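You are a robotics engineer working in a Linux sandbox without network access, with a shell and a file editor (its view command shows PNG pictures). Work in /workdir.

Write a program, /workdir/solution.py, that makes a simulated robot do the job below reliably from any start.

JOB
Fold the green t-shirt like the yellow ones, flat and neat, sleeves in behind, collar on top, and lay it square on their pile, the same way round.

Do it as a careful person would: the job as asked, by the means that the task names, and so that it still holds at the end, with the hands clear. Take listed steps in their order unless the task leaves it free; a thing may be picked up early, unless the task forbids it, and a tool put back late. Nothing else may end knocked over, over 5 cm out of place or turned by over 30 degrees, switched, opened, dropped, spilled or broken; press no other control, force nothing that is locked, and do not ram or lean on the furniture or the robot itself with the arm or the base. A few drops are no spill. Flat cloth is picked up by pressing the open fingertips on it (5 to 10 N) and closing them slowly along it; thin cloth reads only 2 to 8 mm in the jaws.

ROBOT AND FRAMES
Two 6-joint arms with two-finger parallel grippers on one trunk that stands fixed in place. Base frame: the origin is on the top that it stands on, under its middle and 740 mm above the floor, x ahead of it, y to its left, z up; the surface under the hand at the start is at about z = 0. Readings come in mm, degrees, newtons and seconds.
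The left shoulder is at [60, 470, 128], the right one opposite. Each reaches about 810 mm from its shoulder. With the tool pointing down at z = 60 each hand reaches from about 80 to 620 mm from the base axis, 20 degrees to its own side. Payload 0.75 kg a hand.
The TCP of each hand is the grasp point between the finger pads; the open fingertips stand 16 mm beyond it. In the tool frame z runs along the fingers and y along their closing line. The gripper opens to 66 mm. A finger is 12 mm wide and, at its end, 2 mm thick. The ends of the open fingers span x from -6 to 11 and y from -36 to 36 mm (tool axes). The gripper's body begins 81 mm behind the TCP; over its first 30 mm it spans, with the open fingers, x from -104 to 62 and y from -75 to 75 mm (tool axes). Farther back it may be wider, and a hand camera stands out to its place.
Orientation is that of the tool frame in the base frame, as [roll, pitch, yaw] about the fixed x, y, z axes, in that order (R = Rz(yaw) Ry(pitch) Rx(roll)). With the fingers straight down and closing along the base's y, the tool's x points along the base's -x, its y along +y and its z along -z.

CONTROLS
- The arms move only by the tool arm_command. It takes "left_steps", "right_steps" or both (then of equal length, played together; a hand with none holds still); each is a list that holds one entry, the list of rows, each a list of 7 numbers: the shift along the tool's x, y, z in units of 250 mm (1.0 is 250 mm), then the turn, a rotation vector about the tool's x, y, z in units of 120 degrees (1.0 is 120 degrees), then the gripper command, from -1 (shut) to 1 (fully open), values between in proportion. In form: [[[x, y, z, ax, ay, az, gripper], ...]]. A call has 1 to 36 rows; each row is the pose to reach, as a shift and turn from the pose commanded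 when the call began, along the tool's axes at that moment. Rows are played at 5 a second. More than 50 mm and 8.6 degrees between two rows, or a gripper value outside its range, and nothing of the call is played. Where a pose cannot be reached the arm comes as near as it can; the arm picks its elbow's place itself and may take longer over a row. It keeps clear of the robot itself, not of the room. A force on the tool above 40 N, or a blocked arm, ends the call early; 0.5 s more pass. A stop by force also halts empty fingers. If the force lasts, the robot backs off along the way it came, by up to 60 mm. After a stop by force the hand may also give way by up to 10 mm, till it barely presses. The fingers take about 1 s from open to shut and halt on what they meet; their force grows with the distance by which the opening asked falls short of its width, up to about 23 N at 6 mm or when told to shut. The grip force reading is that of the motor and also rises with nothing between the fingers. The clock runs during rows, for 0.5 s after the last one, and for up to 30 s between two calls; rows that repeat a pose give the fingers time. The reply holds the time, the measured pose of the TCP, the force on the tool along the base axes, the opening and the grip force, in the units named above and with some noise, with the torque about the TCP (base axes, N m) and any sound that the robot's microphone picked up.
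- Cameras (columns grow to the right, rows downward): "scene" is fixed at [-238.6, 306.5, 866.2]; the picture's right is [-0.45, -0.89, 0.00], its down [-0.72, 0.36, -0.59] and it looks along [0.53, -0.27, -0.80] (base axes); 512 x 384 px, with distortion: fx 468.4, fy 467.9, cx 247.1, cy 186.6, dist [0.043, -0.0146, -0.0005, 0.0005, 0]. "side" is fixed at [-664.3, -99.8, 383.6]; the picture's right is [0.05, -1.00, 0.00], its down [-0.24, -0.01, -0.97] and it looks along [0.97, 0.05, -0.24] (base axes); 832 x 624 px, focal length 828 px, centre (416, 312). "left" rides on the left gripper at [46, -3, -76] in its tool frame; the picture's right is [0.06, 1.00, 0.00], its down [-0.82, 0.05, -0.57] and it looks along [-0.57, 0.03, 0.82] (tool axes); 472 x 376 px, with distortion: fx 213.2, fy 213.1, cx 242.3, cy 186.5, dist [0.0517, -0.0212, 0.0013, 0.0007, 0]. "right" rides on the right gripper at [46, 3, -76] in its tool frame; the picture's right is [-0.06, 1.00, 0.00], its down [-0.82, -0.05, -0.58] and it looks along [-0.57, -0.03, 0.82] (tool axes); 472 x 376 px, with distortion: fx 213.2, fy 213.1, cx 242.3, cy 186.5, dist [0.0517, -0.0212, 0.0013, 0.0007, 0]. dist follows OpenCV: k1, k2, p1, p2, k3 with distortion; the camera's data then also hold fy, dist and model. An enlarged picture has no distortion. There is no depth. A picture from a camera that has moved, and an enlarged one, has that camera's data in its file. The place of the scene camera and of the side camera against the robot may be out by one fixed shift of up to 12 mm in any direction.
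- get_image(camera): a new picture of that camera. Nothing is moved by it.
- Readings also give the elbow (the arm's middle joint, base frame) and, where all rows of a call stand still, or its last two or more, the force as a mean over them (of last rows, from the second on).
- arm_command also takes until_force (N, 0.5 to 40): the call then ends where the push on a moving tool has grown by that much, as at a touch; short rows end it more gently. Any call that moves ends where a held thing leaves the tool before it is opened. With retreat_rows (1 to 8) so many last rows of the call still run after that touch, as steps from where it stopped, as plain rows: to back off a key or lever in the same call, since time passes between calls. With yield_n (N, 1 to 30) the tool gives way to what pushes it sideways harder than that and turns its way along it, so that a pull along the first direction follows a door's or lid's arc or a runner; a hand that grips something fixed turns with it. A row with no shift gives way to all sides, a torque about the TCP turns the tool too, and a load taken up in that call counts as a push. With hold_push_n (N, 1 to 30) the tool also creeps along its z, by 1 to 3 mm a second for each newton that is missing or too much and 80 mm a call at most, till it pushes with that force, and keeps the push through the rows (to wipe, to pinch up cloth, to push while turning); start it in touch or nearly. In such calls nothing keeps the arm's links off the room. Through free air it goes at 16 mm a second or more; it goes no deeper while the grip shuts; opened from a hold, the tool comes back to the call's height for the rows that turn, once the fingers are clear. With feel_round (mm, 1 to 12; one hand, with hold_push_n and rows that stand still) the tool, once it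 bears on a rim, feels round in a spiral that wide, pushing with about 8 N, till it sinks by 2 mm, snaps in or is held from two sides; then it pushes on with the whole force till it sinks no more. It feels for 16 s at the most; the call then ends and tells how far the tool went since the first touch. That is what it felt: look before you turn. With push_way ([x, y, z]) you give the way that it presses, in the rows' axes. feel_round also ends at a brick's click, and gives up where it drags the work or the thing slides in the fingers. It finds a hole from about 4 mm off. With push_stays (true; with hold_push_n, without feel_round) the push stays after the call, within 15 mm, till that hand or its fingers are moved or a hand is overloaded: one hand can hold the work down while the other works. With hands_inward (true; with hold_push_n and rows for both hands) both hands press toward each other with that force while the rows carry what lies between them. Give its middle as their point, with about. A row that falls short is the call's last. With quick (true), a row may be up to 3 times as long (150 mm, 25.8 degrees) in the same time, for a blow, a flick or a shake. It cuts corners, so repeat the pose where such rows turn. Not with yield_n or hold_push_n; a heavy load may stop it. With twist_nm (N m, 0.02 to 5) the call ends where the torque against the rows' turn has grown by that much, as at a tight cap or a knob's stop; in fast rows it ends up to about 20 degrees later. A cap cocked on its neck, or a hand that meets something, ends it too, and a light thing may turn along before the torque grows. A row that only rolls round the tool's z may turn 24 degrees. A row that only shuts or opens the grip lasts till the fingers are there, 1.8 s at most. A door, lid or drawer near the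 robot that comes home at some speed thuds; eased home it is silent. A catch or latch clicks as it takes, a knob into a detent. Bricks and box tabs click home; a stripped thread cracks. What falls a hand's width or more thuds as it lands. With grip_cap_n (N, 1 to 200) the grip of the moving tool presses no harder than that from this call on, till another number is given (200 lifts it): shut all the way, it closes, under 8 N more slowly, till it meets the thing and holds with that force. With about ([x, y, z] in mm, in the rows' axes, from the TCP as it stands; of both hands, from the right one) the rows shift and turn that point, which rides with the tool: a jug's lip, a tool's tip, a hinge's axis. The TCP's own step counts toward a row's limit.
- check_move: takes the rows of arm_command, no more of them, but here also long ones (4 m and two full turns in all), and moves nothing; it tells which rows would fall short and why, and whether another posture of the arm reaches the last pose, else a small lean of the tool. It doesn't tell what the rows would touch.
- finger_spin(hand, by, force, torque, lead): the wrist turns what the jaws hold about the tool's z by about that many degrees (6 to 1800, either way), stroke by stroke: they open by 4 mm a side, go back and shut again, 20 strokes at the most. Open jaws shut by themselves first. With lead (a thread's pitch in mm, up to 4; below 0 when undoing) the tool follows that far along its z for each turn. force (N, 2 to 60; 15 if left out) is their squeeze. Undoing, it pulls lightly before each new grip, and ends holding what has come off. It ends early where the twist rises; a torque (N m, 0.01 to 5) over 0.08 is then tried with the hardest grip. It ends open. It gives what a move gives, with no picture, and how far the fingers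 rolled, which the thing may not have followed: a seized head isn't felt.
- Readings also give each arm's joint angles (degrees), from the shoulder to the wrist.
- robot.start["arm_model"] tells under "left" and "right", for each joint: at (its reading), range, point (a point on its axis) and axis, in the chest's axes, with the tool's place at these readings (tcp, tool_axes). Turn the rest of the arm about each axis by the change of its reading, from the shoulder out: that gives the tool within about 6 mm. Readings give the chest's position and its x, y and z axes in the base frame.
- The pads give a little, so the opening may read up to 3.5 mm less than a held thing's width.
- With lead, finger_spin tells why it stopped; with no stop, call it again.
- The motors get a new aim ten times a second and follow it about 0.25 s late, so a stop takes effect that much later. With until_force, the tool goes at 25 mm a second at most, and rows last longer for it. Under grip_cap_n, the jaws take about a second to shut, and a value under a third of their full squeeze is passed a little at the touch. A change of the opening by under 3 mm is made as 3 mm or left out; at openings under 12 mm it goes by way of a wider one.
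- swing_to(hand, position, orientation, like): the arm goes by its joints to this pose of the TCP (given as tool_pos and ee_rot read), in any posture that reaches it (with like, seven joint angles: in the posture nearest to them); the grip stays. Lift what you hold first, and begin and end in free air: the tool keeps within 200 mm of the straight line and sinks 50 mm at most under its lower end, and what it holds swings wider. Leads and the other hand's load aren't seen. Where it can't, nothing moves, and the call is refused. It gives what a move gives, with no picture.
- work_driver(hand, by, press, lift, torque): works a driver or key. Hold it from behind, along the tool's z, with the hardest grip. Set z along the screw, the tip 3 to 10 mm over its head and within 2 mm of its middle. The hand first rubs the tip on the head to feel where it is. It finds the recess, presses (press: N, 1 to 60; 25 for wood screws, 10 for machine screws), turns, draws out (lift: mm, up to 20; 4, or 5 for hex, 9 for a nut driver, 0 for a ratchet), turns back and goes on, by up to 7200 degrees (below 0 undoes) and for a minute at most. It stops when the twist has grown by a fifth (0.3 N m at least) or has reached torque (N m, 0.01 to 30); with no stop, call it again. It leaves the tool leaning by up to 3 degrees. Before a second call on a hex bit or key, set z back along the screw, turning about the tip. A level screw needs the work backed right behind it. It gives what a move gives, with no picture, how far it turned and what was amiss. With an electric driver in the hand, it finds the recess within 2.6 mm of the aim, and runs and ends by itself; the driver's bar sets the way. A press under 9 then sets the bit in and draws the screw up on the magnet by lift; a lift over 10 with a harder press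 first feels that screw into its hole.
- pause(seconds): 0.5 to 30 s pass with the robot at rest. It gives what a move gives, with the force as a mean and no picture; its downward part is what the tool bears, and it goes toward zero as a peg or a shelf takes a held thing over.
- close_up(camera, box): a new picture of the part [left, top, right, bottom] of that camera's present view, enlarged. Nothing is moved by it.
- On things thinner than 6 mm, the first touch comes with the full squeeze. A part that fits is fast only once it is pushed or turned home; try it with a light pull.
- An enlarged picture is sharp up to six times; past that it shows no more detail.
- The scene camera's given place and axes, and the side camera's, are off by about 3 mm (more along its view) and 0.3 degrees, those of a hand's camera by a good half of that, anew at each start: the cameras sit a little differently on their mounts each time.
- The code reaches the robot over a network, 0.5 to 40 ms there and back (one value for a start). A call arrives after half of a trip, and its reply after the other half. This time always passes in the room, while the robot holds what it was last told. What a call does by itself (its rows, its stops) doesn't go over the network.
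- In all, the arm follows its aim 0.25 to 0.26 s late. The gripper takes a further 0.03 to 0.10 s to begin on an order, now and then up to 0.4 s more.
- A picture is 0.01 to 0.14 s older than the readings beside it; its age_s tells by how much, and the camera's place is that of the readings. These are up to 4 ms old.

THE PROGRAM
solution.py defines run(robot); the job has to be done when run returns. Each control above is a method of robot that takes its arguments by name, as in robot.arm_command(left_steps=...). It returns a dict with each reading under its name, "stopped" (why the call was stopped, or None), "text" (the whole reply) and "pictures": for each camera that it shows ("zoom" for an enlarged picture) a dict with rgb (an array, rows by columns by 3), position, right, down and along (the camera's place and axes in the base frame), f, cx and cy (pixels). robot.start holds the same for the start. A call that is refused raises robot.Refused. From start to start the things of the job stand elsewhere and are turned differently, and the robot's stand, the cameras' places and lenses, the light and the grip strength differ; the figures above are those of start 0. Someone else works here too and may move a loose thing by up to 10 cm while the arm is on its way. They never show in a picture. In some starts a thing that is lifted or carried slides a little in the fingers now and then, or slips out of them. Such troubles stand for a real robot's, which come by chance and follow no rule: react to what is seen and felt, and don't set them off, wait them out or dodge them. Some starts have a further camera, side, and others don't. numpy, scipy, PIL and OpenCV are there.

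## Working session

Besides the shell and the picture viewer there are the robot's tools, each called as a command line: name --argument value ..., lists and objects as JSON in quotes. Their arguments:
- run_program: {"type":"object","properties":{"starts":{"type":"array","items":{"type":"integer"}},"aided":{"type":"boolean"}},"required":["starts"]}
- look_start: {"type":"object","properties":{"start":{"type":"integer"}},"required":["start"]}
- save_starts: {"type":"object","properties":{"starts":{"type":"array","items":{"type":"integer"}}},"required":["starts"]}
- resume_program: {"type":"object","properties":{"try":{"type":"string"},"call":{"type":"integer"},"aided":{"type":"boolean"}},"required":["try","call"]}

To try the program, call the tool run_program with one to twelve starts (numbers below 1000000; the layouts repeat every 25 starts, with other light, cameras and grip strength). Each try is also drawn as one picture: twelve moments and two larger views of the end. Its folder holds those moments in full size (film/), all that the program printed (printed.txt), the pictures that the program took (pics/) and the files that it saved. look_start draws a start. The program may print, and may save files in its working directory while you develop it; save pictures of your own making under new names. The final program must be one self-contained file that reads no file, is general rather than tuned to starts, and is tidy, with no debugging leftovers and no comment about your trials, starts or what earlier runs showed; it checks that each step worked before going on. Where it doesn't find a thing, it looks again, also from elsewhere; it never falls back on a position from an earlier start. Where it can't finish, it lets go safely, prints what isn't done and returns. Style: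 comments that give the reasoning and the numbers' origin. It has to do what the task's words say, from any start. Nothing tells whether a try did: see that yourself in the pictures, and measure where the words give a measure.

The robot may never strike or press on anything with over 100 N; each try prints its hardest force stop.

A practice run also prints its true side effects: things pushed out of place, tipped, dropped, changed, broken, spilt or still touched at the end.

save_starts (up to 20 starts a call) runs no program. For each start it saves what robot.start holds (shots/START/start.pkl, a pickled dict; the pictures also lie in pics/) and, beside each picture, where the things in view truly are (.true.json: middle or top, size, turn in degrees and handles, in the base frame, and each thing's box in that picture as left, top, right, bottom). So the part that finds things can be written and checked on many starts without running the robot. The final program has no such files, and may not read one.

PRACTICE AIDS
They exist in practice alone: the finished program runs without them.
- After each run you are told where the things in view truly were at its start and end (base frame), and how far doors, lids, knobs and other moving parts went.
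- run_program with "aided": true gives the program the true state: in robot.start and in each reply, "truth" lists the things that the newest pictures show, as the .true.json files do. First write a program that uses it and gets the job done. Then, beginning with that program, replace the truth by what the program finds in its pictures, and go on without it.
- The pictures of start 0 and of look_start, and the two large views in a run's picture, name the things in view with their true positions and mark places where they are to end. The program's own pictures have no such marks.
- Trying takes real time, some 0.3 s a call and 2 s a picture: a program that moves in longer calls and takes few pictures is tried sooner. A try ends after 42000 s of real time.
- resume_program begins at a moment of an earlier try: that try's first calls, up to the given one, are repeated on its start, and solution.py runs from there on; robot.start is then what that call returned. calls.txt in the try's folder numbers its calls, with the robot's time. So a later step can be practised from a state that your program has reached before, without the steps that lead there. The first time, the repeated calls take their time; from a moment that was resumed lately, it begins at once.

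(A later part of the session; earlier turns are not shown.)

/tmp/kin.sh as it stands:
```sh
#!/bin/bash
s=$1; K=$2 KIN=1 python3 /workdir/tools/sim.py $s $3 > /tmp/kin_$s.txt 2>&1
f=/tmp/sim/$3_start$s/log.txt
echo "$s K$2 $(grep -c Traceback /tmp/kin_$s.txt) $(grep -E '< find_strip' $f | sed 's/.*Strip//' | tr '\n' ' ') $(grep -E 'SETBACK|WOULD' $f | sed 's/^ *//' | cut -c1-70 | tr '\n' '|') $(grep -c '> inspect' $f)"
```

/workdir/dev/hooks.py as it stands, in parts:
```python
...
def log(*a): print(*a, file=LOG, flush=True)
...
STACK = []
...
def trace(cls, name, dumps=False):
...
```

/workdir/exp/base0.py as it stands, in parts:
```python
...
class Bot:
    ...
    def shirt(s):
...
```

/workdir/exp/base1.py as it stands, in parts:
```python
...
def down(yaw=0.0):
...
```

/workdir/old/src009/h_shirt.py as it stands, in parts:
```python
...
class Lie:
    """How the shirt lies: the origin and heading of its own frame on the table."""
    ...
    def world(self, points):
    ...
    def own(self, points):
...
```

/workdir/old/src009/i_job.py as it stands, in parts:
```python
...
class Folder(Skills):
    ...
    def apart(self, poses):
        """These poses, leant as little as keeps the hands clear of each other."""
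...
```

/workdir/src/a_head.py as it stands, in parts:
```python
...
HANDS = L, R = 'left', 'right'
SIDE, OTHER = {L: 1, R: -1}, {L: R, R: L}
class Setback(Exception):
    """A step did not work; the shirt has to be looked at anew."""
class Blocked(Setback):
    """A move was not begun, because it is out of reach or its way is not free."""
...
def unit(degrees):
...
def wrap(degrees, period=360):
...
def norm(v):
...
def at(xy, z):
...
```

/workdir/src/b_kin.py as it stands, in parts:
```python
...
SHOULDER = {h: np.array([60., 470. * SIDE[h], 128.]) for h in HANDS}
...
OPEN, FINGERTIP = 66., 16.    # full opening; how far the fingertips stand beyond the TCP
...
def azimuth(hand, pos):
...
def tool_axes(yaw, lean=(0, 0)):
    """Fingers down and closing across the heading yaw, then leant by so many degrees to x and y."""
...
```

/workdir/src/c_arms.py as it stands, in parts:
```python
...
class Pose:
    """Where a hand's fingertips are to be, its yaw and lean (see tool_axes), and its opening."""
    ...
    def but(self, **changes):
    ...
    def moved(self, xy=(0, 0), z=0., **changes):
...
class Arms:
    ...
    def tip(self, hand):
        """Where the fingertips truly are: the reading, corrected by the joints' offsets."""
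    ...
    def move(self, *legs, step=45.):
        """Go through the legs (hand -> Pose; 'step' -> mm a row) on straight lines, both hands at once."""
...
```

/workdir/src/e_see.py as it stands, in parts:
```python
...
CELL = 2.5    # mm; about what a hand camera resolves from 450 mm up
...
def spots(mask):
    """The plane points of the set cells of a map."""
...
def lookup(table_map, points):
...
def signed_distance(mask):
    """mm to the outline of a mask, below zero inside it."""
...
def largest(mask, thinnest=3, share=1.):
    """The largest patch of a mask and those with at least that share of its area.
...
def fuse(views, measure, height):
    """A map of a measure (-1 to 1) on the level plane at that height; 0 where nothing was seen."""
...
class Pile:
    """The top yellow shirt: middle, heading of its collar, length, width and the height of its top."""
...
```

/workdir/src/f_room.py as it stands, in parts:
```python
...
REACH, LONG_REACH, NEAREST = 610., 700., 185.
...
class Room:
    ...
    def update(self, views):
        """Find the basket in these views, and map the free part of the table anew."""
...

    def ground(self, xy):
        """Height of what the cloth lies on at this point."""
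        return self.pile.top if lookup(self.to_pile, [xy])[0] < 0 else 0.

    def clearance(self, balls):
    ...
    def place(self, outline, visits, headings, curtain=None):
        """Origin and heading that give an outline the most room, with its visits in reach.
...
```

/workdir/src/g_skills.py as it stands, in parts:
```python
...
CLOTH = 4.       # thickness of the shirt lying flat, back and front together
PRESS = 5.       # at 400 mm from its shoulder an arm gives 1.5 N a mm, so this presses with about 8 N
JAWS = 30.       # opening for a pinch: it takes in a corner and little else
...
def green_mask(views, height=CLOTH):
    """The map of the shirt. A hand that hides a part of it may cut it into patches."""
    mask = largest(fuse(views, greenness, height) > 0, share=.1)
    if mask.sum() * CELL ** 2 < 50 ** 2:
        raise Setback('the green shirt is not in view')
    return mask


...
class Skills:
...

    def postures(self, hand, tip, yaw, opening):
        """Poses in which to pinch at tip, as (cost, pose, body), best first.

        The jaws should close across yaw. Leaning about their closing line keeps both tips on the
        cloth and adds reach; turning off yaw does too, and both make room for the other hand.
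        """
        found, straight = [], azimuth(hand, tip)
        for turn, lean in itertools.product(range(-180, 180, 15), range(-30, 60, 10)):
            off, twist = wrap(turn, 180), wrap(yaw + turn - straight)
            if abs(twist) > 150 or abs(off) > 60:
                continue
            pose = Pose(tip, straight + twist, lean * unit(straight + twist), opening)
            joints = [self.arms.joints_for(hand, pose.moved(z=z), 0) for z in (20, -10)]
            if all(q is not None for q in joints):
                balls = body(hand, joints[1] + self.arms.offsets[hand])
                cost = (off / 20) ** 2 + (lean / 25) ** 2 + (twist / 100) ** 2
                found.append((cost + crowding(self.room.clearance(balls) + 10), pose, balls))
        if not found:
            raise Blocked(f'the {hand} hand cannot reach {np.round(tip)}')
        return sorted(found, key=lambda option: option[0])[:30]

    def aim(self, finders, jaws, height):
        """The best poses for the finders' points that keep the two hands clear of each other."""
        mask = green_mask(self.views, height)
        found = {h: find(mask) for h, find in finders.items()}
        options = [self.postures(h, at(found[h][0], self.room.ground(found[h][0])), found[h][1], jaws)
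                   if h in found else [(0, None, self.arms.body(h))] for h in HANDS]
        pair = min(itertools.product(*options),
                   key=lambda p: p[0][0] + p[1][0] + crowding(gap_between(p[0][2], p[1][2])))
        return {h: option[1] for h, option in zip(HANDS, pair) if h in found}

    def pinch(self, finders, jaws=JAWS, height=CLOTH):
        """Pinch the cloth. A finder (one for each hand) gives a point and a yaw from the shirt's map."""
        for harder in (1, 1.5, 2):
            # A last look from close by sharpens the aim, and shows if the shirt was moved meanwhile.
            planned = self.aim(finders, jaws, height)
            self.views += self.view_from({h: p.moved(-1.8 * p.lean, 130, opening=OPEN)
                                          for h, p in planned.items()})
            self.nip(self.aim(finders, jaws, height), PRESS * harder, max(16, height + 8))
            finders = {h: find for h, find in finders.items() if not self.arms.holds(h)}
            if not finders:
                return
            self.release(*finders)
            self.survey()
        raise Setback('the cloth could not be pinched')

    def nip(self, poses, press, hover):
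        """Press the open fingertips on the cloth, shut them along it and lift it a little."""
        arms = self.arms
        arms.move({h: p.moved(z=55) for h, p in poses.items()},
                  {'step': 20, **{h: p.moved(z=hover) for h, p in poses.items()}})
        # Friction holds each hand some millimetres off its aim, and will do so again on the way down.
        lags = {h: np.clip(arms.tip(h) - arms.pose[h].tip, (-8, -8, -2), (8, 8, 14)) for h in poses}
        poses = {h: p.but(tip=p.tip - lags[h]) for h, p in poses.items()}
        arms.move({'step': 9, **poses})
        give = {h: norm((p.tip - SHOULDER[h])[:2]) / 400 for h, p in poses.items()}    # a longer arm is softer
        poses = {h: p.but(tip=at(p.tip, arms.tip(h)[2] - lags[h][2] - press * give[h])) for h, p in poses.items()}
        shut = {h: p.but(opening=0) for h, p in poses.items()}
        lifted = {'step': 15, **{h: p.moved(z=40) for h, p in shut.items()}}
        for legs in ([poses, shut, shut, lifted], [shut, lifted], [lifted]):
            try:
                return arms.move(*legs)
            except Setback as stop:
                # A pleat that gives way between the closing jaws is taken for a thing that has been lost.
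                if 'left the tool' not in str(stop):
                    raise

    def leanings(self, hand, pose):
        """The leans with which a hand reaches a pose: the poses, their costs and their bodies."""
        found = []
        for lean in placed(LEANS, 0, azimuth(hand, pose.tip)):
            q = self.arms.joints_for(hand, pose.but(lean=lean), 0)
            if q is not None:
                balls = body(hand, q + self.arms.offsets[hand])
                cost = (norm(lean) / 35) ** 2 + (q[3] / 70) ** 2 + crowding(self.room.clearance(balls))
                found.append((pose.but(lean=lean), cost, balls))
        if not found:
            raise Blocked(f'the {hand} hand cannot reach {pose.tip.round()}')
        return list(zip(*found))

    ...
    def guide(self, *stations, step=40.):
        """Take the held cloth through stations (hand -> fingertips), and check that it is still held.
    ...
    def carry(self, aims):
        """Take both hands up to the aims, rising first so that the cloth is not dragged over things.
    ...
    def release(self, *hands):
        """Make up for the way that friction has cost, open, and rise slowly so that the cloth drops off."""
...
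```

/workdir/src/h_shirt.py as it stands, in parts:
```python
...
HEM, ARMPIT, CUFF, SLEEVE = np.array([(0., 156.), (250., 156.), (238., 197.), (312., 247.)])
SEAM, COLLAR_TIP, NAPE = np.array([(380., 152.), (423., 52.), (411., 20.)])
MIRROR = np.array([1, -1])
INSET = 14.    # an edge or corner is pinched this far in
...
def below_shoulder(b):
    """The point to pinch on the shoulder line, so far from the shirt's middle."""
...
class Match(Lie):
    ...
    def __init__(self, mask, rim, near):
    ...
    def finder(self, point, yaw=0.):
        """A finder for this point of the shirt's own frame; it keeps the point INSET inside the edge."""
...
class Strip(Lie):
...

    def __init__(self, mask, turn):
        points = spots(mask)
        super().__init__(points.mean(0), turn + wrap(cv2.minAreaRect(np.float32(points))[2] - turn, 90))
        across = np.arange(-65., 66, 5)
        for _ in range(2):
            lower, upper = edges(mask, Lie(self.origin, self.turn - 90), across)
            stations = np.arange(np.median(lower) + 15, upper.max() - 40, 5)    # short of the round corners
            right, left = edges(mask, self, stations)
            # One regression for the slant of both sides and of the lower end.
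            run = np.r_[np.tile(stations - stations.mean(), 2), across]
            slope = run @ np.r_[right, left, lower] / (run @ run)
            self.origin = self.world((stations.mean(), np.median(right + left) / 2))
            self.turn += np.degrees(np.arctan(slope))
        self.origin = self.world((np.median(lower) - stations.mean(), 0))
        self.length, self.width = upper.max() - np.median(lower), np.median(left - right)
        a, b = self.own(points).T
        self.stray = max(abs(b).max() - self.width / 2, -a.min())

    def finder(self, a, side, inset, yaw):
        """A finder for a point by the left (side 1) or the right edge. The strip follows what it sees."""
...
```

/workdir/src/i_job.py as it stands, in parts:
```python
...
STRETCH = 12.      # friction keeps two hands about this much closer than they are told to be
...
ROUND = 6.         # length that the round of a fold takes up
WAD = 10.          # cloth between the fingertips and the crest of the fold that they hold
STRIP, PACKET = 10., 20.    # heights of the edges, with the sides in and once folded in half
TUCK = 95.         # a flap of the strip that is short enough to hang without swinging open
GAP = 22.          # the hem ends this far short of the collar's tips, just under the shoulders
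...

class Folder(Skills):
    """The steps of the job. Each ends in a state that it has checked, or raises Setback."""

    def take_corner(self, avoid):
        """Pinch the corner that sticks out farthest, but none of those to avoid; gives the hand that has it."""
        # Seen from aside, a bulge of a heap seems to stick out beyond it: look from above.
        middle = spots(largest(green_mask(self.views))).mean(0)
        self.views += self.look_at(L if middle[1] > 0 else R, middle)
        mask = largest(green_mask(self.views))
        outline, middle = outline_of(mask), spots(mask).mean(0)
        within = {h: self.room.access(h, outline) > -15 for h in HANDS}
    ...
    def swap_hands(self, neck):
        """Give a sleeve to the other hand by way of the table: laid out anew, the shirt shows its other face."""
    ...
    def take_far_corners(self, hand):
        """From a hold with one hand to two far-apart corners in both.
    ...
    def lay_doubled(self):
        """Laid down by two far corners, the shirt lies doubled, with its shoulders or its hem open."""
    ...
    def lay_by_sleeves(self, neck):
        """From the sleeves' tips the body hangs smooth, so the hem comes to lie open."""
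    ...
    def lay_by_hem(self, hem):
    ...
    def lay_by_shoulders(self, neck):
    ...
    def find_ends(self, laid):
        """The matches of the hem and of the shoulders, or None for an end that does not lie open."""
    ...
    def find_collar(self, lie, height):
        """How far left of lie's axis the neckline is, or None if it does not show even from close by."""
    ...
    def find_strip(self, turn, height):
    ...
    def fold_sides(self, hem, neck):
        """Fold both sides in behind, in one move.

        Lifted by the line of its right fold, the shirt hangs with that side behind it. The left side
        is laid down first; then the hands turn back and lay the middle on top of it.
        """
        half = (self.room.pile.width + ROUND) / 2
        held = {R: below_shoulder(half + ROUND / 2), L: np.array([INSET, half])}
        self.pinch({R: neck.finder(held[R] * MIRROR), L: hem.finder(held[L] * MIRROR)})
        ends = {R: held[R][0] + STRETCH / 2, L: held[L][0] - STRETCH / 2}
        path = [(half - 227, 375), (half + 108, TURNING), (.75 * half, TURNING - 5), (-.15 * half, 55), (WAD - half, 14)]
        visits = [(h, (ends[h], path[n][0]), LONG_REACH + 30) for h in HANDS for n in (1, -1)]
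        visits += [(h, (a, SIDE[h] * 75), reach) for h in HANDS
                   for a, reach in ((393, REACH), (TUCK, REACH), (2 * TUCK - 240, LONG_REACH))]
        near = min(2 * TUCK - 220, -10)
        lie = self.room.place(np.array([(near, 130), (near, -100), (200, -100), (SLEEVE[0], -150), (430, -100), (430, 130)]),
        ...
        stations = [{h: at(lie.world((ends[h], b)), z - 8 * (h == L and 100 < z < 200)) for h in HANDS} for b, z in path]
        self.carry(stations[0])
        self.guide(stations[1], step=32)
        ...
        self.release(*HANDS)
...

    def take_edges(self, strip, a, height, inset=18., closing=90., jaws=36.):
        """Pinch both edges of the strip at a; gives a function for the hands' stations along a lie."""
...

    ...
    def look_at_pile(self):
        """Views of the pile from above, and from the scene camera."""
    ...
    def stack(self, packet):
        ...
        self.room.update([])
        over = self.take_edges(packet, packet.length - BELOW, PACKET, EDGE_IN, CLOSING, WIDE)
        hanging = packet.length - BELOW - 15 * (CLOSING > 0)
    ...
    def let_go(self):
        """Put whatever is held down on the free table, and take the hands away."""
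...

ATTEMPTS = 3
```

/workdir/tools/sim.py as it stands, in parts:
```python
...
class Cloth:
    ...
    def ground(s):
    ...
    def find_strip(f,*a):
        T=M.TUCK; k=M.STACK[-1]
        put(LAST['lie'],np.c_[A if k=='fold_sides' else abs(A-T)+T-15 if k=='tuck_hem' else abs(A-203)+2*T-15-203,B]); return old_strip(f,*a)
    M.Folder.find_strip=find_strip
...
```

View /workdir/view/t.jpg

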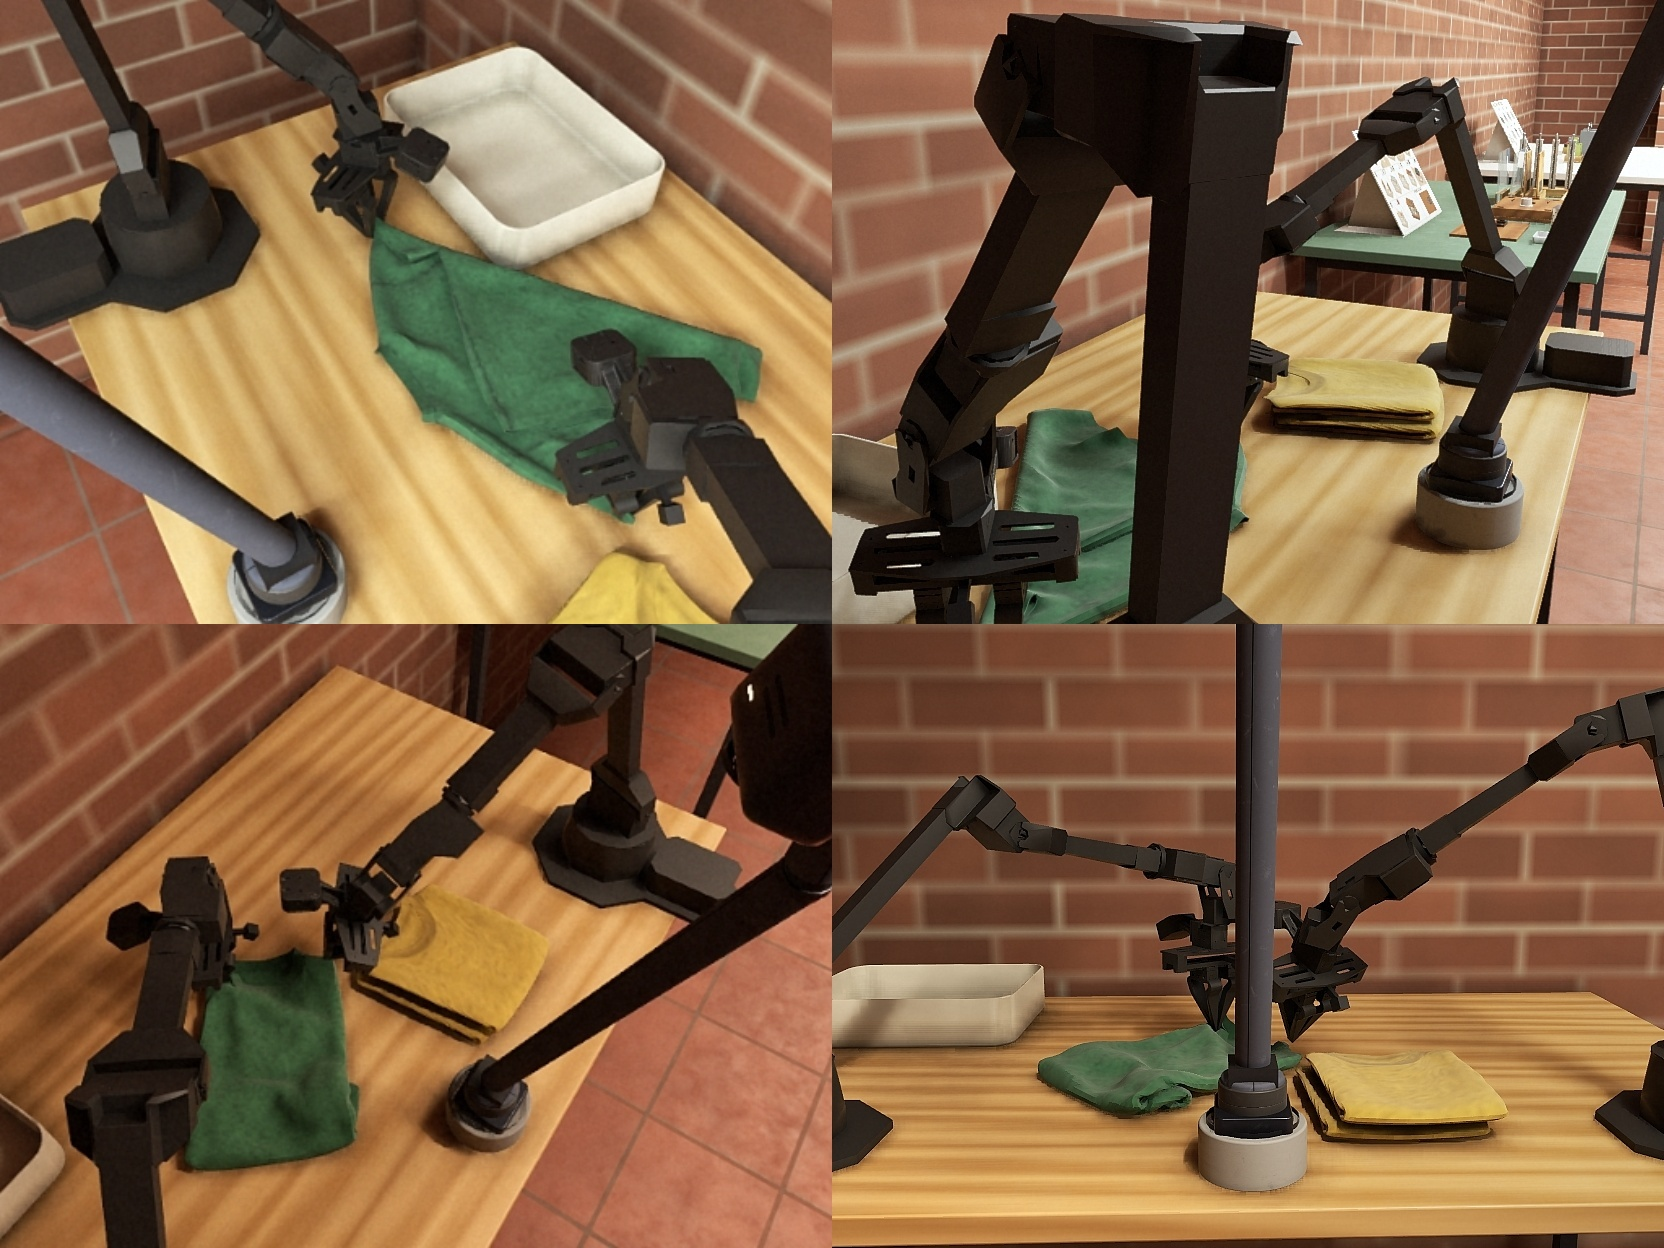

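```bash
cd /workdir; cat > /tmp/press.py <<'E'
import re,glob,numpy as np
rows=[]
for f in glob.glob('runs/01[345]_start*/log.txt'):
    T=open(f).read().split('\n')
    for i,l in enumerate(T):
        if '> nip' in l and i+3<len(T):
            for h,sy in (('left',470),('right',-470)):
                m=re.search(h+r':P\(\[\s*(-?\d+)\.\s+(-?\d+)\.\s+(-?\d+)\.\]',l)
                if not m: continue
                x,y,z=map(float,m.groups()); r=np.hypot(x-60,y-sy); g=lambda s:re.search(' '+h[0]+r' \[\s*(-?\d+)\.\s+(-?\d+)\.\s+(-?\d+)\.\] w (\S+) g (\S+) Fz (-?\d+)',s)
                a,b,c=g(T[i+1]),g(T[i+2]),g(T[i+3])
                if a and b and c: rows.append((r,float(a[3])-float(b[3]),float(a[6]),float(b[6]),float(c[4]),'stopped' in T[i+3] and 'force' in T[i+3]))
R=np.array(rows)
for lo,hi in((150,270),(270,330),(330,400),(400,470),(470,540),(540,700)):
    q=R[(R[:,0]>=lo)&(R[:,0]<hi)]; print(lo,hi,len(q),'descent',np.percentile(q[:,1],(10,50,90)).round(),'Fz hover',np.percentile(q[:,2],(10,50,90)).round(),'Fz down',np.percentile(q[:,3],(10,50,90,100)).round(),'empty',(q[:,4]<.6).sum(),'force stops',q[:,5].sum())
print(R[R[:,0]<300].round())
E
python3 /tmp/press.py; grep -n -A32 "def fold_onto_pile\|def fold_in_half\|def stack" old/014/*job.py 2>/dev/null | head -70; ls old/014
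```

```text
150 270 17 descent [17. 18. 19.] Fz hover [3. 4. 4.] Fz down [ 8. 12. 28. 37.] empty 2 force stops 4.0
270 330 37 descent [13. 17. 20.] Fz hover [3. 3. 4.] Fz down [10. 16. 24. 31.] empty 0 force stops 0.0
330 400 54 descent [13. 16. 22.] Fz hover [2. 3. 3.] Fz down [ 9. 14. 20. 29.] empty 1 force stops 0.0
400 470 88 descent [13. 16. 20.] Fz hover [2. 3. 3.] Fz down [ 4. 11. 16. 20.] empty 8 force stops 3.0
470 540 93 descent [11. 16. 21.] Fz hover [2. 3. 3.] Fz down [ 3.  9. 15. 18.] empty 15 force stops 0.0
540 700 171 descent [ 3. 11. 18.] Fz hover [1. 2. 3.] Fz down [ 4. 10. 15. 16.] empty 4 force stops 0.0
[[296.  18.   3.  24.   5.   0.]
 [272.  14.   3.  17.   2.   0.]
 [233.  20.   4.  37.   2.   0.]
 [283.  19.   3.  21.   3.   0.]
 [268.  17.   4.   8.   4.   0.]
 [296.  18.   3.   6.   3.   0.]
 [293.  19.   3.   4.   4.   0.]
 [264.  18.   3.  16.   4.   0.]
 [298.  15.   3.  31.   4.   0.]
 [261.  17.   2.  16.   2.   0.]
 [285.  17.   2.   9.   3.   0.]
 [233.  18.   3.   9.   3.   0.]
 [267.  19.   3.   8.   3.   0.]
 [250.  18.   3.  10.   3.   0.]
 [296.  16.   4.  10.   2.   0.]
 [257.  16.   4.   7.   3.   0.]
 [224.  17.   4.  10.   2.   0.]
 [272.  13.   3.  13.   2.   0.]
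 [257.  19.   3.  13.  17.   1.]
 [253.  19.   3.  29.  30.   1.]
 [250.  20.   4.  27.  30.   1.]
 [290.  15.   3.  13.   2.   0.]
 [269.  15.   4.  20.   3.   0.]
 [252.  17.   4.  20.   3.   0.]
 [182.  18.   4.  12.   0.   0.]
 [177.  17.   4.   6.   0.   0.]
 [171.  17.   4.  12.   2.   1.]]
dev
solution.py
src
```

```bash
cd /workdir; grep -h -B3 "stopped in row" runs/01[345]_start*/log.txt | grep -v "^--" | grep -E "nip|stopped in" | grep -v SETBACK | cut -c1-250; grep -n -A26 "def fold_onto_pile\|def fold_in_half\|def stack" old/014/src/i_job.py | head -60; grep -n "def " old/014/src/i_job.py
```

```text
      > nip ({left:P([345. -15.   0.],y-57,l[ 0. -0.])},6.0) t=140 real=2754
        #121 t=145.9 rows 6 real 93 l [344. -21.  34.] w 0.0 g 20.4 Fz -2 stopped in row 6 (left hand): the held thing left the tool; the commanded pose is now the measured one
      > nip ({left:P([109. 306.   0.],y-57,l[ 0. -0.])},10.0) t=286 real=5220
        #268 t=290.2 rows 6 real 58 l [113. 292.  19.] w 2.4 g 25.7 Fz 6 stopped in row 2 (left hand): the force on the tool passed its limit at 40 N (the readings are from after the stop); the commanded pose is now the measured one
        SNAP 47 nip corners [[131, 308, 1], [92, 282, 22], [182, 101, 6], [157, 111, 1]] neck [294, 95, 2] open 0.28 top 84.0
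      > nip ({left:P([292. 278.   0.],y-48,l[ 13. -15.]),right:P([ 90. 112.   0.],y132,l[-0.  0.])},6.0) t=285 real=5028
        #239 t=286.8 rows 5 real 14 l [300. 272.  84.] w 38.4 g 0.0 Fz -3 r [ 94. 112.  55.] w 29.6 g 0.1 Fz -2 stopped in row 5 (left hand): the force on the tool passed its limit at 49 N (the readings are from after the stop); the commanded pose is
        SNAP 7 nip corners [[247, 133, 20], [325, -30, 2], [282, 89, 1], [82, 237, 253]] neck [91, 208, 3] open 0.34 top 266.0
        #60 t=85.0 rows 4 real 50 r [332. -24.  33.] w 0.0 g 17.6 Fz 1 stopped in row 1 (right hand): the held thing left the tool; the commanded pose is now the measured one
      > nip ({left:P([532. 112.   0.],y-54,l[ 6. -8.]),right:P([300. -45.   0.],y126,l[-0.  0.])},5.0) t=103 real=2039
        #87 t=113.6 rows 6 real 391 l [528. 117.  31.] w 3.1 g 20.3 Fz -2 r [298. -47.  27.] w 0.0 g 0.1 Fz 1 stopped in row 6 (right hand): the held thing left the tool; the commanded pose is now the measured one
      > nip ({right:P([350. -19.   0.],y124,l[-0.  0.])},5.0) t=75 real=1359
        #57 t=84.8 rows 6 real 382 r [345. -17.  29.] w 0.1 g 0.1 Fz -0 stopped in row 6 (right hand): the held thing left the tool; the commanded pose is now the measured one
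      > nip ({left:P([508. 180.   0.],y-18,l[-10.   3.]),right:P([430. -90.   0.],y-18,l[ 0. -0.])},5.0) t=204 real=4744
        #158 t=215.2 rows 6 real 233 l [499. 193.  39.] w 2.4 g 3.9 Fz -1 r [423. -88.  28.] w 0.0 g 0.1 Fz -0 stopped in row 6 (right hand): the held thing left the tool; the commanded pose is now the measured one
      > nip ({left:P([309. 109.   0.],y-46,l[ 0. -0.]),right:P([ 310. -153.    0.],y42,l[0. 0.])},5.0,16) t=125 real=2617
        #105 t=131.8 rows 6 real 115 l [302. 114.  32.] w 3.1 g 19.9 Fz 0 r [ 306. -165.   36.] w 0.0 g 25.2 Fz -1 stopped in row 6 (right hand): the held thing left the tool; the commanded pose is now the measured one
      > nip ({left:P([492. 115.   0.],y-42,l[ 0. -0.]),right:P([315. -95.   0.],y138,l[-0.  0.])},5.0,16) t=163 real=2761
        #129 t=173.2 rows 6 real 199 l [490. 115.  31.] w 0.0 g 3.9 Fz -1 r [ 314. -100.   31.] w 2.3 g 17.2 Fz -1 stopped in row 6 (left hand): the held thing left the tool; the commanded pose is now the measured one
      > nip ({left:P([334. 109.   0.],y-49,l[ 0. -0.]),right:P([ 299. -175.    0.],y37,l[0. 0.])},5.0,16) t=140 real=2585
        #105 t=151.3 rows 6 real 219 l [329. 123.  34.] w 3.6 g 21.1 Fz 0 r [ 294. -176.   38.] w 0.0 g 0.0 Fz -0 stopped in row 6 (right hand): the held thing left the tool; the commanded pose is now the measured one
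      > nip ({left:P([291. 358.   0.],y-58,l[ 5. -9.]),right:P([303. -83.   0.],y77,l[0. 0.])},5.0,16) t=98 real=1821
        #81 t=102.5 rows 6 real 32 l [284. 362.  16.] w 17.2 g 3.3 Fz 10 r [304. -76.  18.] w 10.8 g 1.3 Fz 4 stopped in row 2 (left hand): the force on the tool passed its limit at 49 N (the readings are from after the stop); the commanded pose is n
        SNAP 13 nip corners [[262, 36, 9], [490, -37, 2], [299, -94, 0], [279, 378, 12]] neck [200, 144, 3] open 0.58 top 27.0
      > nip ({left:P([286. 356.   0.],y-77,l[  2. -10.]),right:P([298. -86.   0.],y71,l[0. 0.])},5.0,16) t=112 real=2000
        #99 t=117.3 rows 6 real 29 l [281. 364.  16.] w 29.6 g 0.1 Fz 2 r [300. -79.  18.] w 24.0 g 0.1 Fz 3 stopped in row 2 (left hand): the force on the tool passed its limit at 52 N (the readings are from after the stop); the commanded pose is no
        SNAP 17 nip corners [[262, 37, 10], [490, -37, 2], [292, -96, 1], [278, 380, 12]] neck [200, 144, 2] open 0.59 top 27.0
      > nip ({left:P([284. 359.   0.],y-72,l[ 3. -9.]),right:P([300. -86.   0.],y76,l[0. 0.])},5.0,16) t=127 real=2176
        #117 t=131.5 rows 6 real 31 l [279. 365.  16.] w 30.4 g 0.1 Fz -1 r [303. -80.  18.] w 10.8 g 1.1 Fz 4 stopped in row 2 (left hand): the force on the tool passed its limit at 52 N (the readings are from after the stop); the commanded pose is 
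        SNAP 21 nip corners [[262, 36, 9], [490, -37, 2], [300, -96, 1], [278, 380, 12]] neck [200, 144, 3] open 0.58 top 27.0
216:    def stack(self, lie):
217-        """Lift the strip by the line of its last fold, and lay both halves on the pile, collar on top."""
218-        pile = self.room.pile = Pile(self.look_at_pile(), self.room.pile)    # it may have been moved
219-        self.room.update([])
220-        length = pile.length + 6
221-        fold = COLLAR_TIP[0] - length - LOOP
222-
223-        def by_edge(hand):
224-            def find(mask):
225-                edge = np.median(edges(mask, lie, fold + np.arange(-30, 31, 10))[hand == L])
226-                return lie.world((fold, edge - SIDE[hand] * EDGE_IN)), lie.turn + CLOSING
227-            return find
228-
229-        self.pinch({h: by_edge(h) for h in HANDS}, 40, STRIP)
230-        taken = {h: self.arms.pose[h].tip for h in HANDS}
231-        on_pile, apart = Lie(pile.middle, pile.heading), norm(taken[L] - taken[R]) + STRETCH / 2 * (CLOSING > 0)
232-
233-        def over(ahead, height):
234-            return {h: at(on_pile.world((ahead, SIDE[h] * apart / 2)), pile.top + height) for h in HANDS}
235-
236-        self.guide({h: at(taken[h][:2] + PEEL * unit(lie.turn), length + 25) for h in HANDS}, step=30)
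237-        self.carry(over(length / 2 + 55, length + 25))
238-        # The mast can keep the left arm from the pile's near end; the right hand then does the rest.
239-        for short in range(0, 100, 15):
240-            with contextlib.suppress(Blocked):
241-                end = 15 + short - length / 2
242-                self.guide(over(end + 30, 32), over(end, 24), step=26)
30:    def take_corner(self):
48:    def trail(self, hand):
59:    def take_far_corners(self, hand):
80:    def lay(self, span, start, end, depth, outline, visits, headings):
93:    def lay_diagonal(self):
98:    def lay_by_sleeves(self, neck):
104:    def lay_by(self, end, point, yaw):
117:    def find_ends(self, laid):
131:    def front_up(self, neck):
142:    def spread(self):
165:    def fold_sides(self, hem, neck):
194:    def find_strip(self, lie):
208:    def look_at_pile(self):
216:    def stack(self, lie):
223:        def by_edge(hand):
224:            def find(mask):
233:        def over(ahead, height):
246:    def inspect(self):
250:    def let_go(self):
273:def run(robot):
```

```bash
cd /workdir; python3 - <<'E'
import re
p='src/g_skills.py'; s=open(p).read()
def rep(a,b):
    global s
    assert s.count(a)==1,(s.count(a),a); s=s.replace(a,b)
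rep('''    """The map of the shirt. A hand that hides a part of it may cut it into patches."""
    mask = largest(fuse(views, greenness, height) > 0, share=.1)
    if mask.sum() * CELL ** 2 < 50 ** 2:
        raise Setback('the green shirt is not in view')
    return mask
''','''    """The map of the shirt. A hand that hides a part of it may cut it into patches, a hand's width apart."""
    mask = largest(fuse(views, greenness, height) > 0, share=.1)
    demand(mask.sum() * CELL ** 2 > 50 ** 2, 'the green shirt is not in view')
    return mask & (signed_distance(largest(mask)) < 250)
''')
rep('''    def postures(self, hand, tip, yaw, opening):''','''    def postures(self, hand, tip, yaw, opening, tilt):''')
rep('''        cloth and adds reach; turning off yaw does too, and both make room for the other hand.
        """
        found, straight = [], azimuth(hand, tip)
        for turn, lean in itertools.product(range(-180, 180, 15), range(-30, 60, 10)):
            off, twist = wrap(turn, 180), wrap(yaw + turn - straight)
            if abs(twist) > 150 or abs(off) > 60:
                continue
            pose = Pose(tip, straight + twist, lean * unit(straight + twist), opening)
''','''        cloth and adds reach; turning off yaw does too, and both make room for the other hand.
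        With a tilt, the fingers point so far toward the other hand, and the outer one is lower.
        """
        found, straight = [], azimuth(hand, tip)
        for turn, lean, less in itertools.product(range(-180, 180, 15), range(-30, 60, 10), {0, tilt / 3, tilt / 1.5}):
            off, twist = wrap(turn, 180), wrap(yaw + turn - straight)
            if abs(twist) > 150 or abs(off) > (15 if tilt else 60):
                continue
            inward = (tilt - less) * unit(yaw + off - 90 * SIDE[hand])
            pose = Pose(tip, straight + twist, lean * unit(straight + twist) + inward, opening)
''')
rep("cost = (off / 20) ** 2 + (lean / 25) ** 2 + (twist / 100) ** 2","cost = (off / 20) ** 2 + (lean / 25) ** 2 + (twist / 100) ** 2 + (less / 8) ** 2")
rep('''    def aim(self, finders, jaws, height):''','''    def aim(self, finders, jaws, height, tilt, doubt):''')
rep('''        options = [self.postures(h, at(found[h][0], self.room.ground(found[h][0])), found[h][1], jaws)
''','''        options = [self.postures(h, at(found[h][0], self.room.ground(found[h][0], doubt)), found[h][1], jaws, tilt)
''')
rep('''    def pinch(self, finders, jaws=JAWS, height=CLOTH):''','''    def pinch(self, finders, jaws=JAWS, height=CLOTH, tilt=0.):''')
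rep('''        for harder in (1, 1.5, 2):
''','''        for harder, doubt in ((1, 0), (1.5, 15), (2, 15)):
''')
rep("planned = self.aim(finders, jaws, height)","planned = self.aim(finders, jaws, height, tilt, doubt)")
rep("self.nip(self.aim(finders, jaws, height), PRESS * harder","self.nip(self.aim(finders, jaws, height, tilt, doubt), PRESS * harder")
a=s.index('    def nip(self'); b=s.index('    def leanings')
s=s[:a]+'''    def nip(self, poses, press, hover):
        """Press the open fingertips on the cloth, shut them along it and lift it a little."""
        arms = self.arms
        # Of tilted jaws, one tip is lower than their middle by this much, until they shut.
        dips = {h: p.opening / 2 * abs(tool_axes(p.yaw, p.lean)[2, 1]) for h, p in poses.items()}
        poses = {h: p.moved(z=dips[h]) for h, p in poses.items()}
        arms.move({h: p.moved(z=55) for h, p in poses.items()},
                  {'step': 20, **{h: p.moved(z=hover) for h, p in poses.items()}})
        # Friction holds each hand some millimetres off its aim, and will do so again on the way down.
        lags = {h: np.clip(arms.tip(h) - arms.pose[h].tip, (-8, -8, -2), (8, 8, 14)) for h in poses}
        poses = {h: p.but(tip=p.tip - lags[h]) for h, p in poses.items()}
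        arms.move({'step': 9, **poses})
        # A longer arm is softer; a short one already presses enough where it has touched.
        give = {h: np.interp(norm((p.tip - SHOULDER[h])[:2]), (250, 400, 800), (0, 1, 2)) for h, p in poses.items()}
        poses = {h: p.but(tip=at(p.tip, arms.tip(h)[2] - lags[h][2] - press * give[h])) for h, p in poses.items()}
        shut = {h: p.moved(z=-max(dips[h] - CLOTH - 2, 0), opening=0) for h, p in poses.items()}
        legs = [poses, {'step': 2, **shut}, shut]
        for _ in range(3):
            try:
                return arms.move(*legs, {'step': 15, **{h: p.moved(z=40) for h, p in shut.items()}})
            except Setback as stop:
                if 'passed its limit' in str(stop):    # go on from where that hand has eased off to
                    shut.update({h: p.but(tip=arms.tip(h) - (0, 0, 2)) for h, p in shut.items() if h in str(stop)})
                    legs = [shut, shut]
                elif 'left the tool' in str(stop):    # so it seems when a pleat gives way between the jaws
                    legs = [shut] * (len(legs) > 1)
                else:
                    raise

'''+s[b:]
open(p,'w').write(s)

p='src/f_room.py'; s=open(p).read()
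rep('''    def ground(self, xy):
        """Height of what the cloth lies on at this point."""
        return self.pile.top if lookup(self.to_pile, [xy])[0] < 0 else 0.
''','''    def ground(self, xy, doubt):
        """Height of what the cloth lies on at this point; within doubt of the pile's edge, the table."""
        return self.pile.top if lookup(self.to_pile, [xy])[0] < -doubt else 0.
''')
open(p,'w').write(s)

p='src/h_shirt.py'; s=open(p).read()
rep('''    def __init__(self, mask, turn):
        points = spots(mask)
''','''    def __init__(self, mask, turn):
        mask = largest(mask)
        points = spots(mask)
''')
open(p,'w').write(s)

p='src/i_job.py'; s=open(p).read()
a=s.index('TUCK = 95.'); b=s.index('\n\nclass Folder')
s=s[:a]+'''TUCK = 118.        # a flap of the strip that is short enough to hang without swinging open
BEND = 25.         # length that the round of a fold across the whole strip takes up
GAP = 35.          # the hem ends this far short of the collar's tips, well under the shoulders
PLEAT = 18.        # what the jaws gather on each side of their middle
TURNING = 1.69
TAPER = 10.
TAUT = 20.
LIFT = 60.
CLOSING, EDGE_IN, WIDE, TILT = 0., 22., OPEN, 20.
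'''+s[b:]
a=s.index('    def spread(self)'); b=s.index('    def find_strip')
s=s[:a]+'''    def shake_out(self, hand):
        """Begin anew from a hold with one hand. Gives the points that the next such hold is to avoid."""
        self.take_far_corners(hand)
        self.lay_doubled()
        # The same two corners would give the same result: every other time, begin elsewhere.
        self.starts += 1
        return [] if self.starts % 2 else [self.arms.pose[h].tip[:2] for h in HANDS]

    def spread(self):
        """Lay the shirt down by one end after the other, till it lies flat on its back."""
        done, laid, avoid = [], None, []
        for _ in range(14):
            hem, neck = self.find_ends(laid)
            flat = laid and hem and neck and norm(hem.world(NAPE) - neck.world(NAPE)) < 45
            if flat and self.find_collar(neck, CLOTH) is not None:
                return hem, neck
            try:
                if laid and neck and not flat and 'shoulders' not in done and not (hem and hem.miss < neck.miss):
                    done.append('shoulders')
                    laid = self.lay_by_shoulders(neck)
                elif hem and not flat and done.count('hem') < 2:
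                    done.append('hem')
                    laid = self.lay_by_hem(hem)
                elif neck and not laid and not done:
                    done.append('sleeves')
                    self.lay_by_sleeves(neck)
                else:
                    done, laid = [], None
                    avoid = self.shake_out(self.swap_hands(neck) if flat else self.take_corner(avoid))
            except Setback as setback:
                print(f'Setback: {setback}')
                self.let_go()
                laid = None
        raise Setback('the shirt would not lie flat on its back')

'''+s[b:]
a=s.index('        half = (self.room.pile.width + ROUND) / 2'); b=s.index('        self.carry(stations[0])')
s=s[:a]+'''        half = HALF or (self.room.pile.width + ROUND) / 2
        # The hem is folded a little narrower, for it has to vanish under the shoulders.
        held = {R: below_shoulder(half + ROUND / 2), L: np.array([INSET, half + ROUND / 2 - TAPER])}
        self.pinch({R: neck.finder(held[R] * MIRROR), L: hem.finder(held[L] * MIRROR)})
        ends = {R: held[R][0] + STRETCH / 2, L: held[L][0] - STRETCH / 2}
        path = [(-1.43 * half, 375), (2.15 * half, TURNING * half), (.75 * half, TURNING * half - 5),
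                (-.15 * half, 55), (WAD - half, 14)]
        visits = [(h, (ends[h], path[n][0]), LONG_REACH + 30) for h in HANDS for n in (1, -1)]
        visits += [(h, (a, SIDE[h] * 75), REACH) for h in HANDS for a in (TUCK, 2 * TUCK + 20)]
        lie = self.room.place(np.array([(-10, 130), (-10, -100), (200, -100), (SLEEVE[0], -150), (430, -100), (430, 130)]),
                              visits, range(-80, -9, 5), {h: np.array([ends[h], path[0][0]]) for h in HANDS})
        stations = [{h: at(lie.world((ends[h], b)), z - 1.6 * TAPER * (h == L and 100 < z < 200)) for h in HANDS}
                    for b, z in path]
'''+s[b:]
a=s.index('    def take_edges'); b=s.index('    def look_at_pile')
s=s[:a]+'''    def take_edges(self, strip, a, height, inset=18., closing=90., jaws=2 * PLEAT, tilt=0.):
        """Pinch both edges of the strip at a; gives a function for the hands' stations along a lie."""
        self.pinch({h: strip.finder(a, SIDE[h], inset, closing) for h in HANDS}, jaws, height, tilt)
        across = {h: strip.own(self.arms.tip(h)[:2])[1] + SIDE[h] * STRETCH / 3 for h in HANDS}
        return lambda lie, a, z: {h: at(lie.world((a, across[h])), z) for h in HANDS}

    def tuck_hem(self, strip):
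        """Turn the end of the hem under: lift the strip a little way above it, and lay it back down."""
        over = self.take_edges(strip, TUCK, STRIP)
        self.guide(over(strip, 2 * TUCK + 5, TUCK + 5), step=25)
        self.guide(over(strip, 2 * TUCK - 55, TUCK - 35), over(strip, TUCK - 5, 18), step=22)
        self.release(*HANDS)
        tucked = self.find_strip(strip.turn, STRIP + 5)
        demand(abs(strip.length - tucked.length - TUCK) < 35, 'the hem did not turn under')
        return tucked

    def fold_in_half(self, strip):
        """Fold the lower half in behind; hem and shoulders stay on the table throughout.

        With the hem turned under, the upper layer is drawn along over it. The fold rolls ahead like
        a track, until the shoulders lie on the hem.
        """
        tucked = self.tuck_hem(strip)
        hem = strip.length - tucked.length - BEND
        held = hem + 32
        over = self.take_edges(tucked, held, STRIP)
        end = hem + GAP - (tucked.length - held - PLEAT)
        self.guide(over(tucked, held - 65, LIFT), over(tucked, end + LIFT / 2, LIFT), step=22)
        self.guide(over(tucked, end, 28), step=15)
        self.release(*HANDS)
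        packet = self.find_strip(tucked.turn, PACKET)
        pile = self.room.pile
        demand(abs(packet.length - pile.length) < 22 and abs(packet.width - pile.width) < 22 and packet.stray < 15,
               'the halves do not lie on each other')
        packet.hem = strip.length - packet.length - BEND
        return packet

'''+s[b:]
a=s.index('        over = self.take_edges(packet'); b=s.index('    def inspect')
s=s[:a]+'''        held = np.clip(packet.hem - 22, packet.length - 80, packet.length - 45)
        over = self.take_edges(packet, held, PACKET, EDGE_IN, CLOSING, WIDE, TILT)
        hanging = held - 15 * (CLOSING > 0)
        # The fold is at a = 0 of this frame when the packet lies in the middle of the pile.
        goal = Lie(pile.middle + (4 - packet.length / 2) * unit(pile.heading), pile.heading)
        self.guide(over(packet, 20, hanging), over(packet, 10, pile.top + hanging + 30), step=28)
        self.carry(over(goal, 40, pile.top + hanging + 30))
        # The mast can keep the left arm from the pile's near end.
        for start in range(-20, 50, 10):
            with contextlib.suppress(Blocked):
                self.guide(over(goal, start, pile.top + hanging + 15), over(goal, held - 8, pile.top + 50),
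                           over(goal, held - 4, pile.top + PACKET - 2), step=24)
                return self.release(*HANDS)
        raise Blocked('the pile is out of reach')

'''+s[b:]
rep('ATTEMPTS = 3','ATTEMPTS = 3\nHALF = 0')
open(p,'w').write(s)

p='tools/sim.py'; s=open(p).read()
rep("abs(A-203)+2*T-15-203,B])","abs(A-203)+35,B])")
open(p,'w').write(s)
E
cat > dev/var6.py <<'E'
# ---- variants
CAP = 7500
STARTS = [600, 601, 602, 603, 604, 615, 616, 617, 619, 622, 613, 609]
def fold_onto_pile(self, strip):
    pile = self.room.pile = Pile(self.look_at_pile(), self.room.pile)
    self.room.update([])
    length = 226; fold = strip.length - length - 6
    over = self.take_edges(strip, fold, STRIP, 14., 90., 34.)
    on_pile = Lie(pile.middle + 4 * unit(pile.heading), pile.heading)
    self.guide(over(strip, fold + 60, length + 25), step=30)
    self.carry(over(on_pile, length / 2 + 55, pile.top + length + 25))
    for short in range(0, 100, 15):
        with contextlib.suppress(Blocked):
            end = 15 + short - length / 2
            self.guide(over(on_pile, end + 30, pile.top + 32), over(on_pile, end, pile.top + 24), step=26)
            return self.release(*HANDS)
def variant():
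    global CLOSING, EDGE_IN, WIDE, TILT, LIFT, HALF, TAPER
    k = STARTS.index(START) if START in STARTS else int(os.environ.get('K', 0))
    LIFT = (60., 95.)[k % 2]
    CLOSING, EDGE_IN, WIDE, TILT = ((0., 22., 66., 20.), (0., 19., 66., 35.), (90., 24., 46., 0.))[k % 3 if k < 9 else 0]
    if k >= 10:
        HALF, TAPER = 81., 0.
        Folder.fold_in_half = lambda self, strip: strip
        Folder.stack = fold_onto_pile; trace(Folder, 'stack')
    log('VARIANT', k, 'lift', LIFT, 'stack', CLOSING, EDGE_IN, WIDE, TILT, 'half', HALF)
_demand = demand
def demand(condition, complaint):
    if not condition and STACK and STACK[-1] in ('fold_sides', 'tuck_hem', 'fold_in_half'): return log('WOULD FAIL', complaint)
    _demand(condition, complaint)
E
python3 tools/build.py dev/hooks.py dev/var6.py; time (for k in 0 1 2 10; do /tmp/kin.sh 8 $k 0; done); grep -E "nip|POSES" /tmp/sim/0_start8/log.txt | tail -8 | cut -c1-200
```

```text
8 K0 0 ([197. 119.],-45.9,L426 W180 stray6) ([270.  48.],-47.0,L311 W178 stray8) ([224.  94.],-46.6,L226 W175 stray10)   1
8 K1 0 ([197. 119.],-45.9,L426 W180 stray6) ([270.  48.],-47.0,L311 W178 stray8) ([224.  94.],-46.6,L226 W175 stray10)   1
8 K2 0 ([197. 119.],-45.9,L426 W180 stray6) ([270.  48.],-47.0,L311 W178 stray8) ([224.  94.],-46.6,L226 W175 stray10)   1
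8 K10 0 ([190. 120.],-41.1,L424 W179 stray9)   1
    POSES {left:P([148.  58.  54.],y-40,l[0. 0.]),right:P([ 442. -199.   54.],y-40,l[12.  9.])} TIPS [148.  58.  54.] [ 442. -199.   54.]
      > nip ({left:P([387.  46.   0.],y50,l[0. 0.]),right:P([289. -71.   0.],y50,l[13. 15.])},5.0,18.0) t=148 real=45
        SNAP 32 nip corners [[208, 142, 2], [167, 93, 2], [464, -38, 2], [389, -128, 2]] neck [515, -131, 2] open None top 2
        POSES {left:P([387.  46.  36.],y50,l[0. 0.]),right:P([289. -71.  37.],y50,l[13. 15.])} TIPS [387.  46.  36.] [289. -71.  37.]
    POSES {left:P([436.  11. 251.],y50,l[ 19. -23.]),right:P([ 332. -113.  251.],y50,l[ 9. 12.])} TIPS [436.  11. 251.] [ 332. -113.  251.]
      POSES {left:P([ 326. -126.  288.],y74,l[ 18. -41.]),right:P([ 301. -285.  288.],y81,l[0. 0.])} TIPS [ 326. -126.  288.] [ 301. -285.  288.]
    POSES {left:P([ 64. -84.  61.],y50,l[-13.   7.]),right:P([  38. -243.   61.],y81,l[-17.  24.])} TIPS [ 64. -84.  61.] [  38. -243.   61.]
    POSES {left:P([ 70. -88. 101.],y50,l[-13.   7.]),right:P([  47. -255.  101.],y81,l[-17.  24.])} TIPS [ 70. -88. 101.] [  47. -255.  101.]
real	3m48.196s
user	4m23.508s
sys	0m5.908s
```

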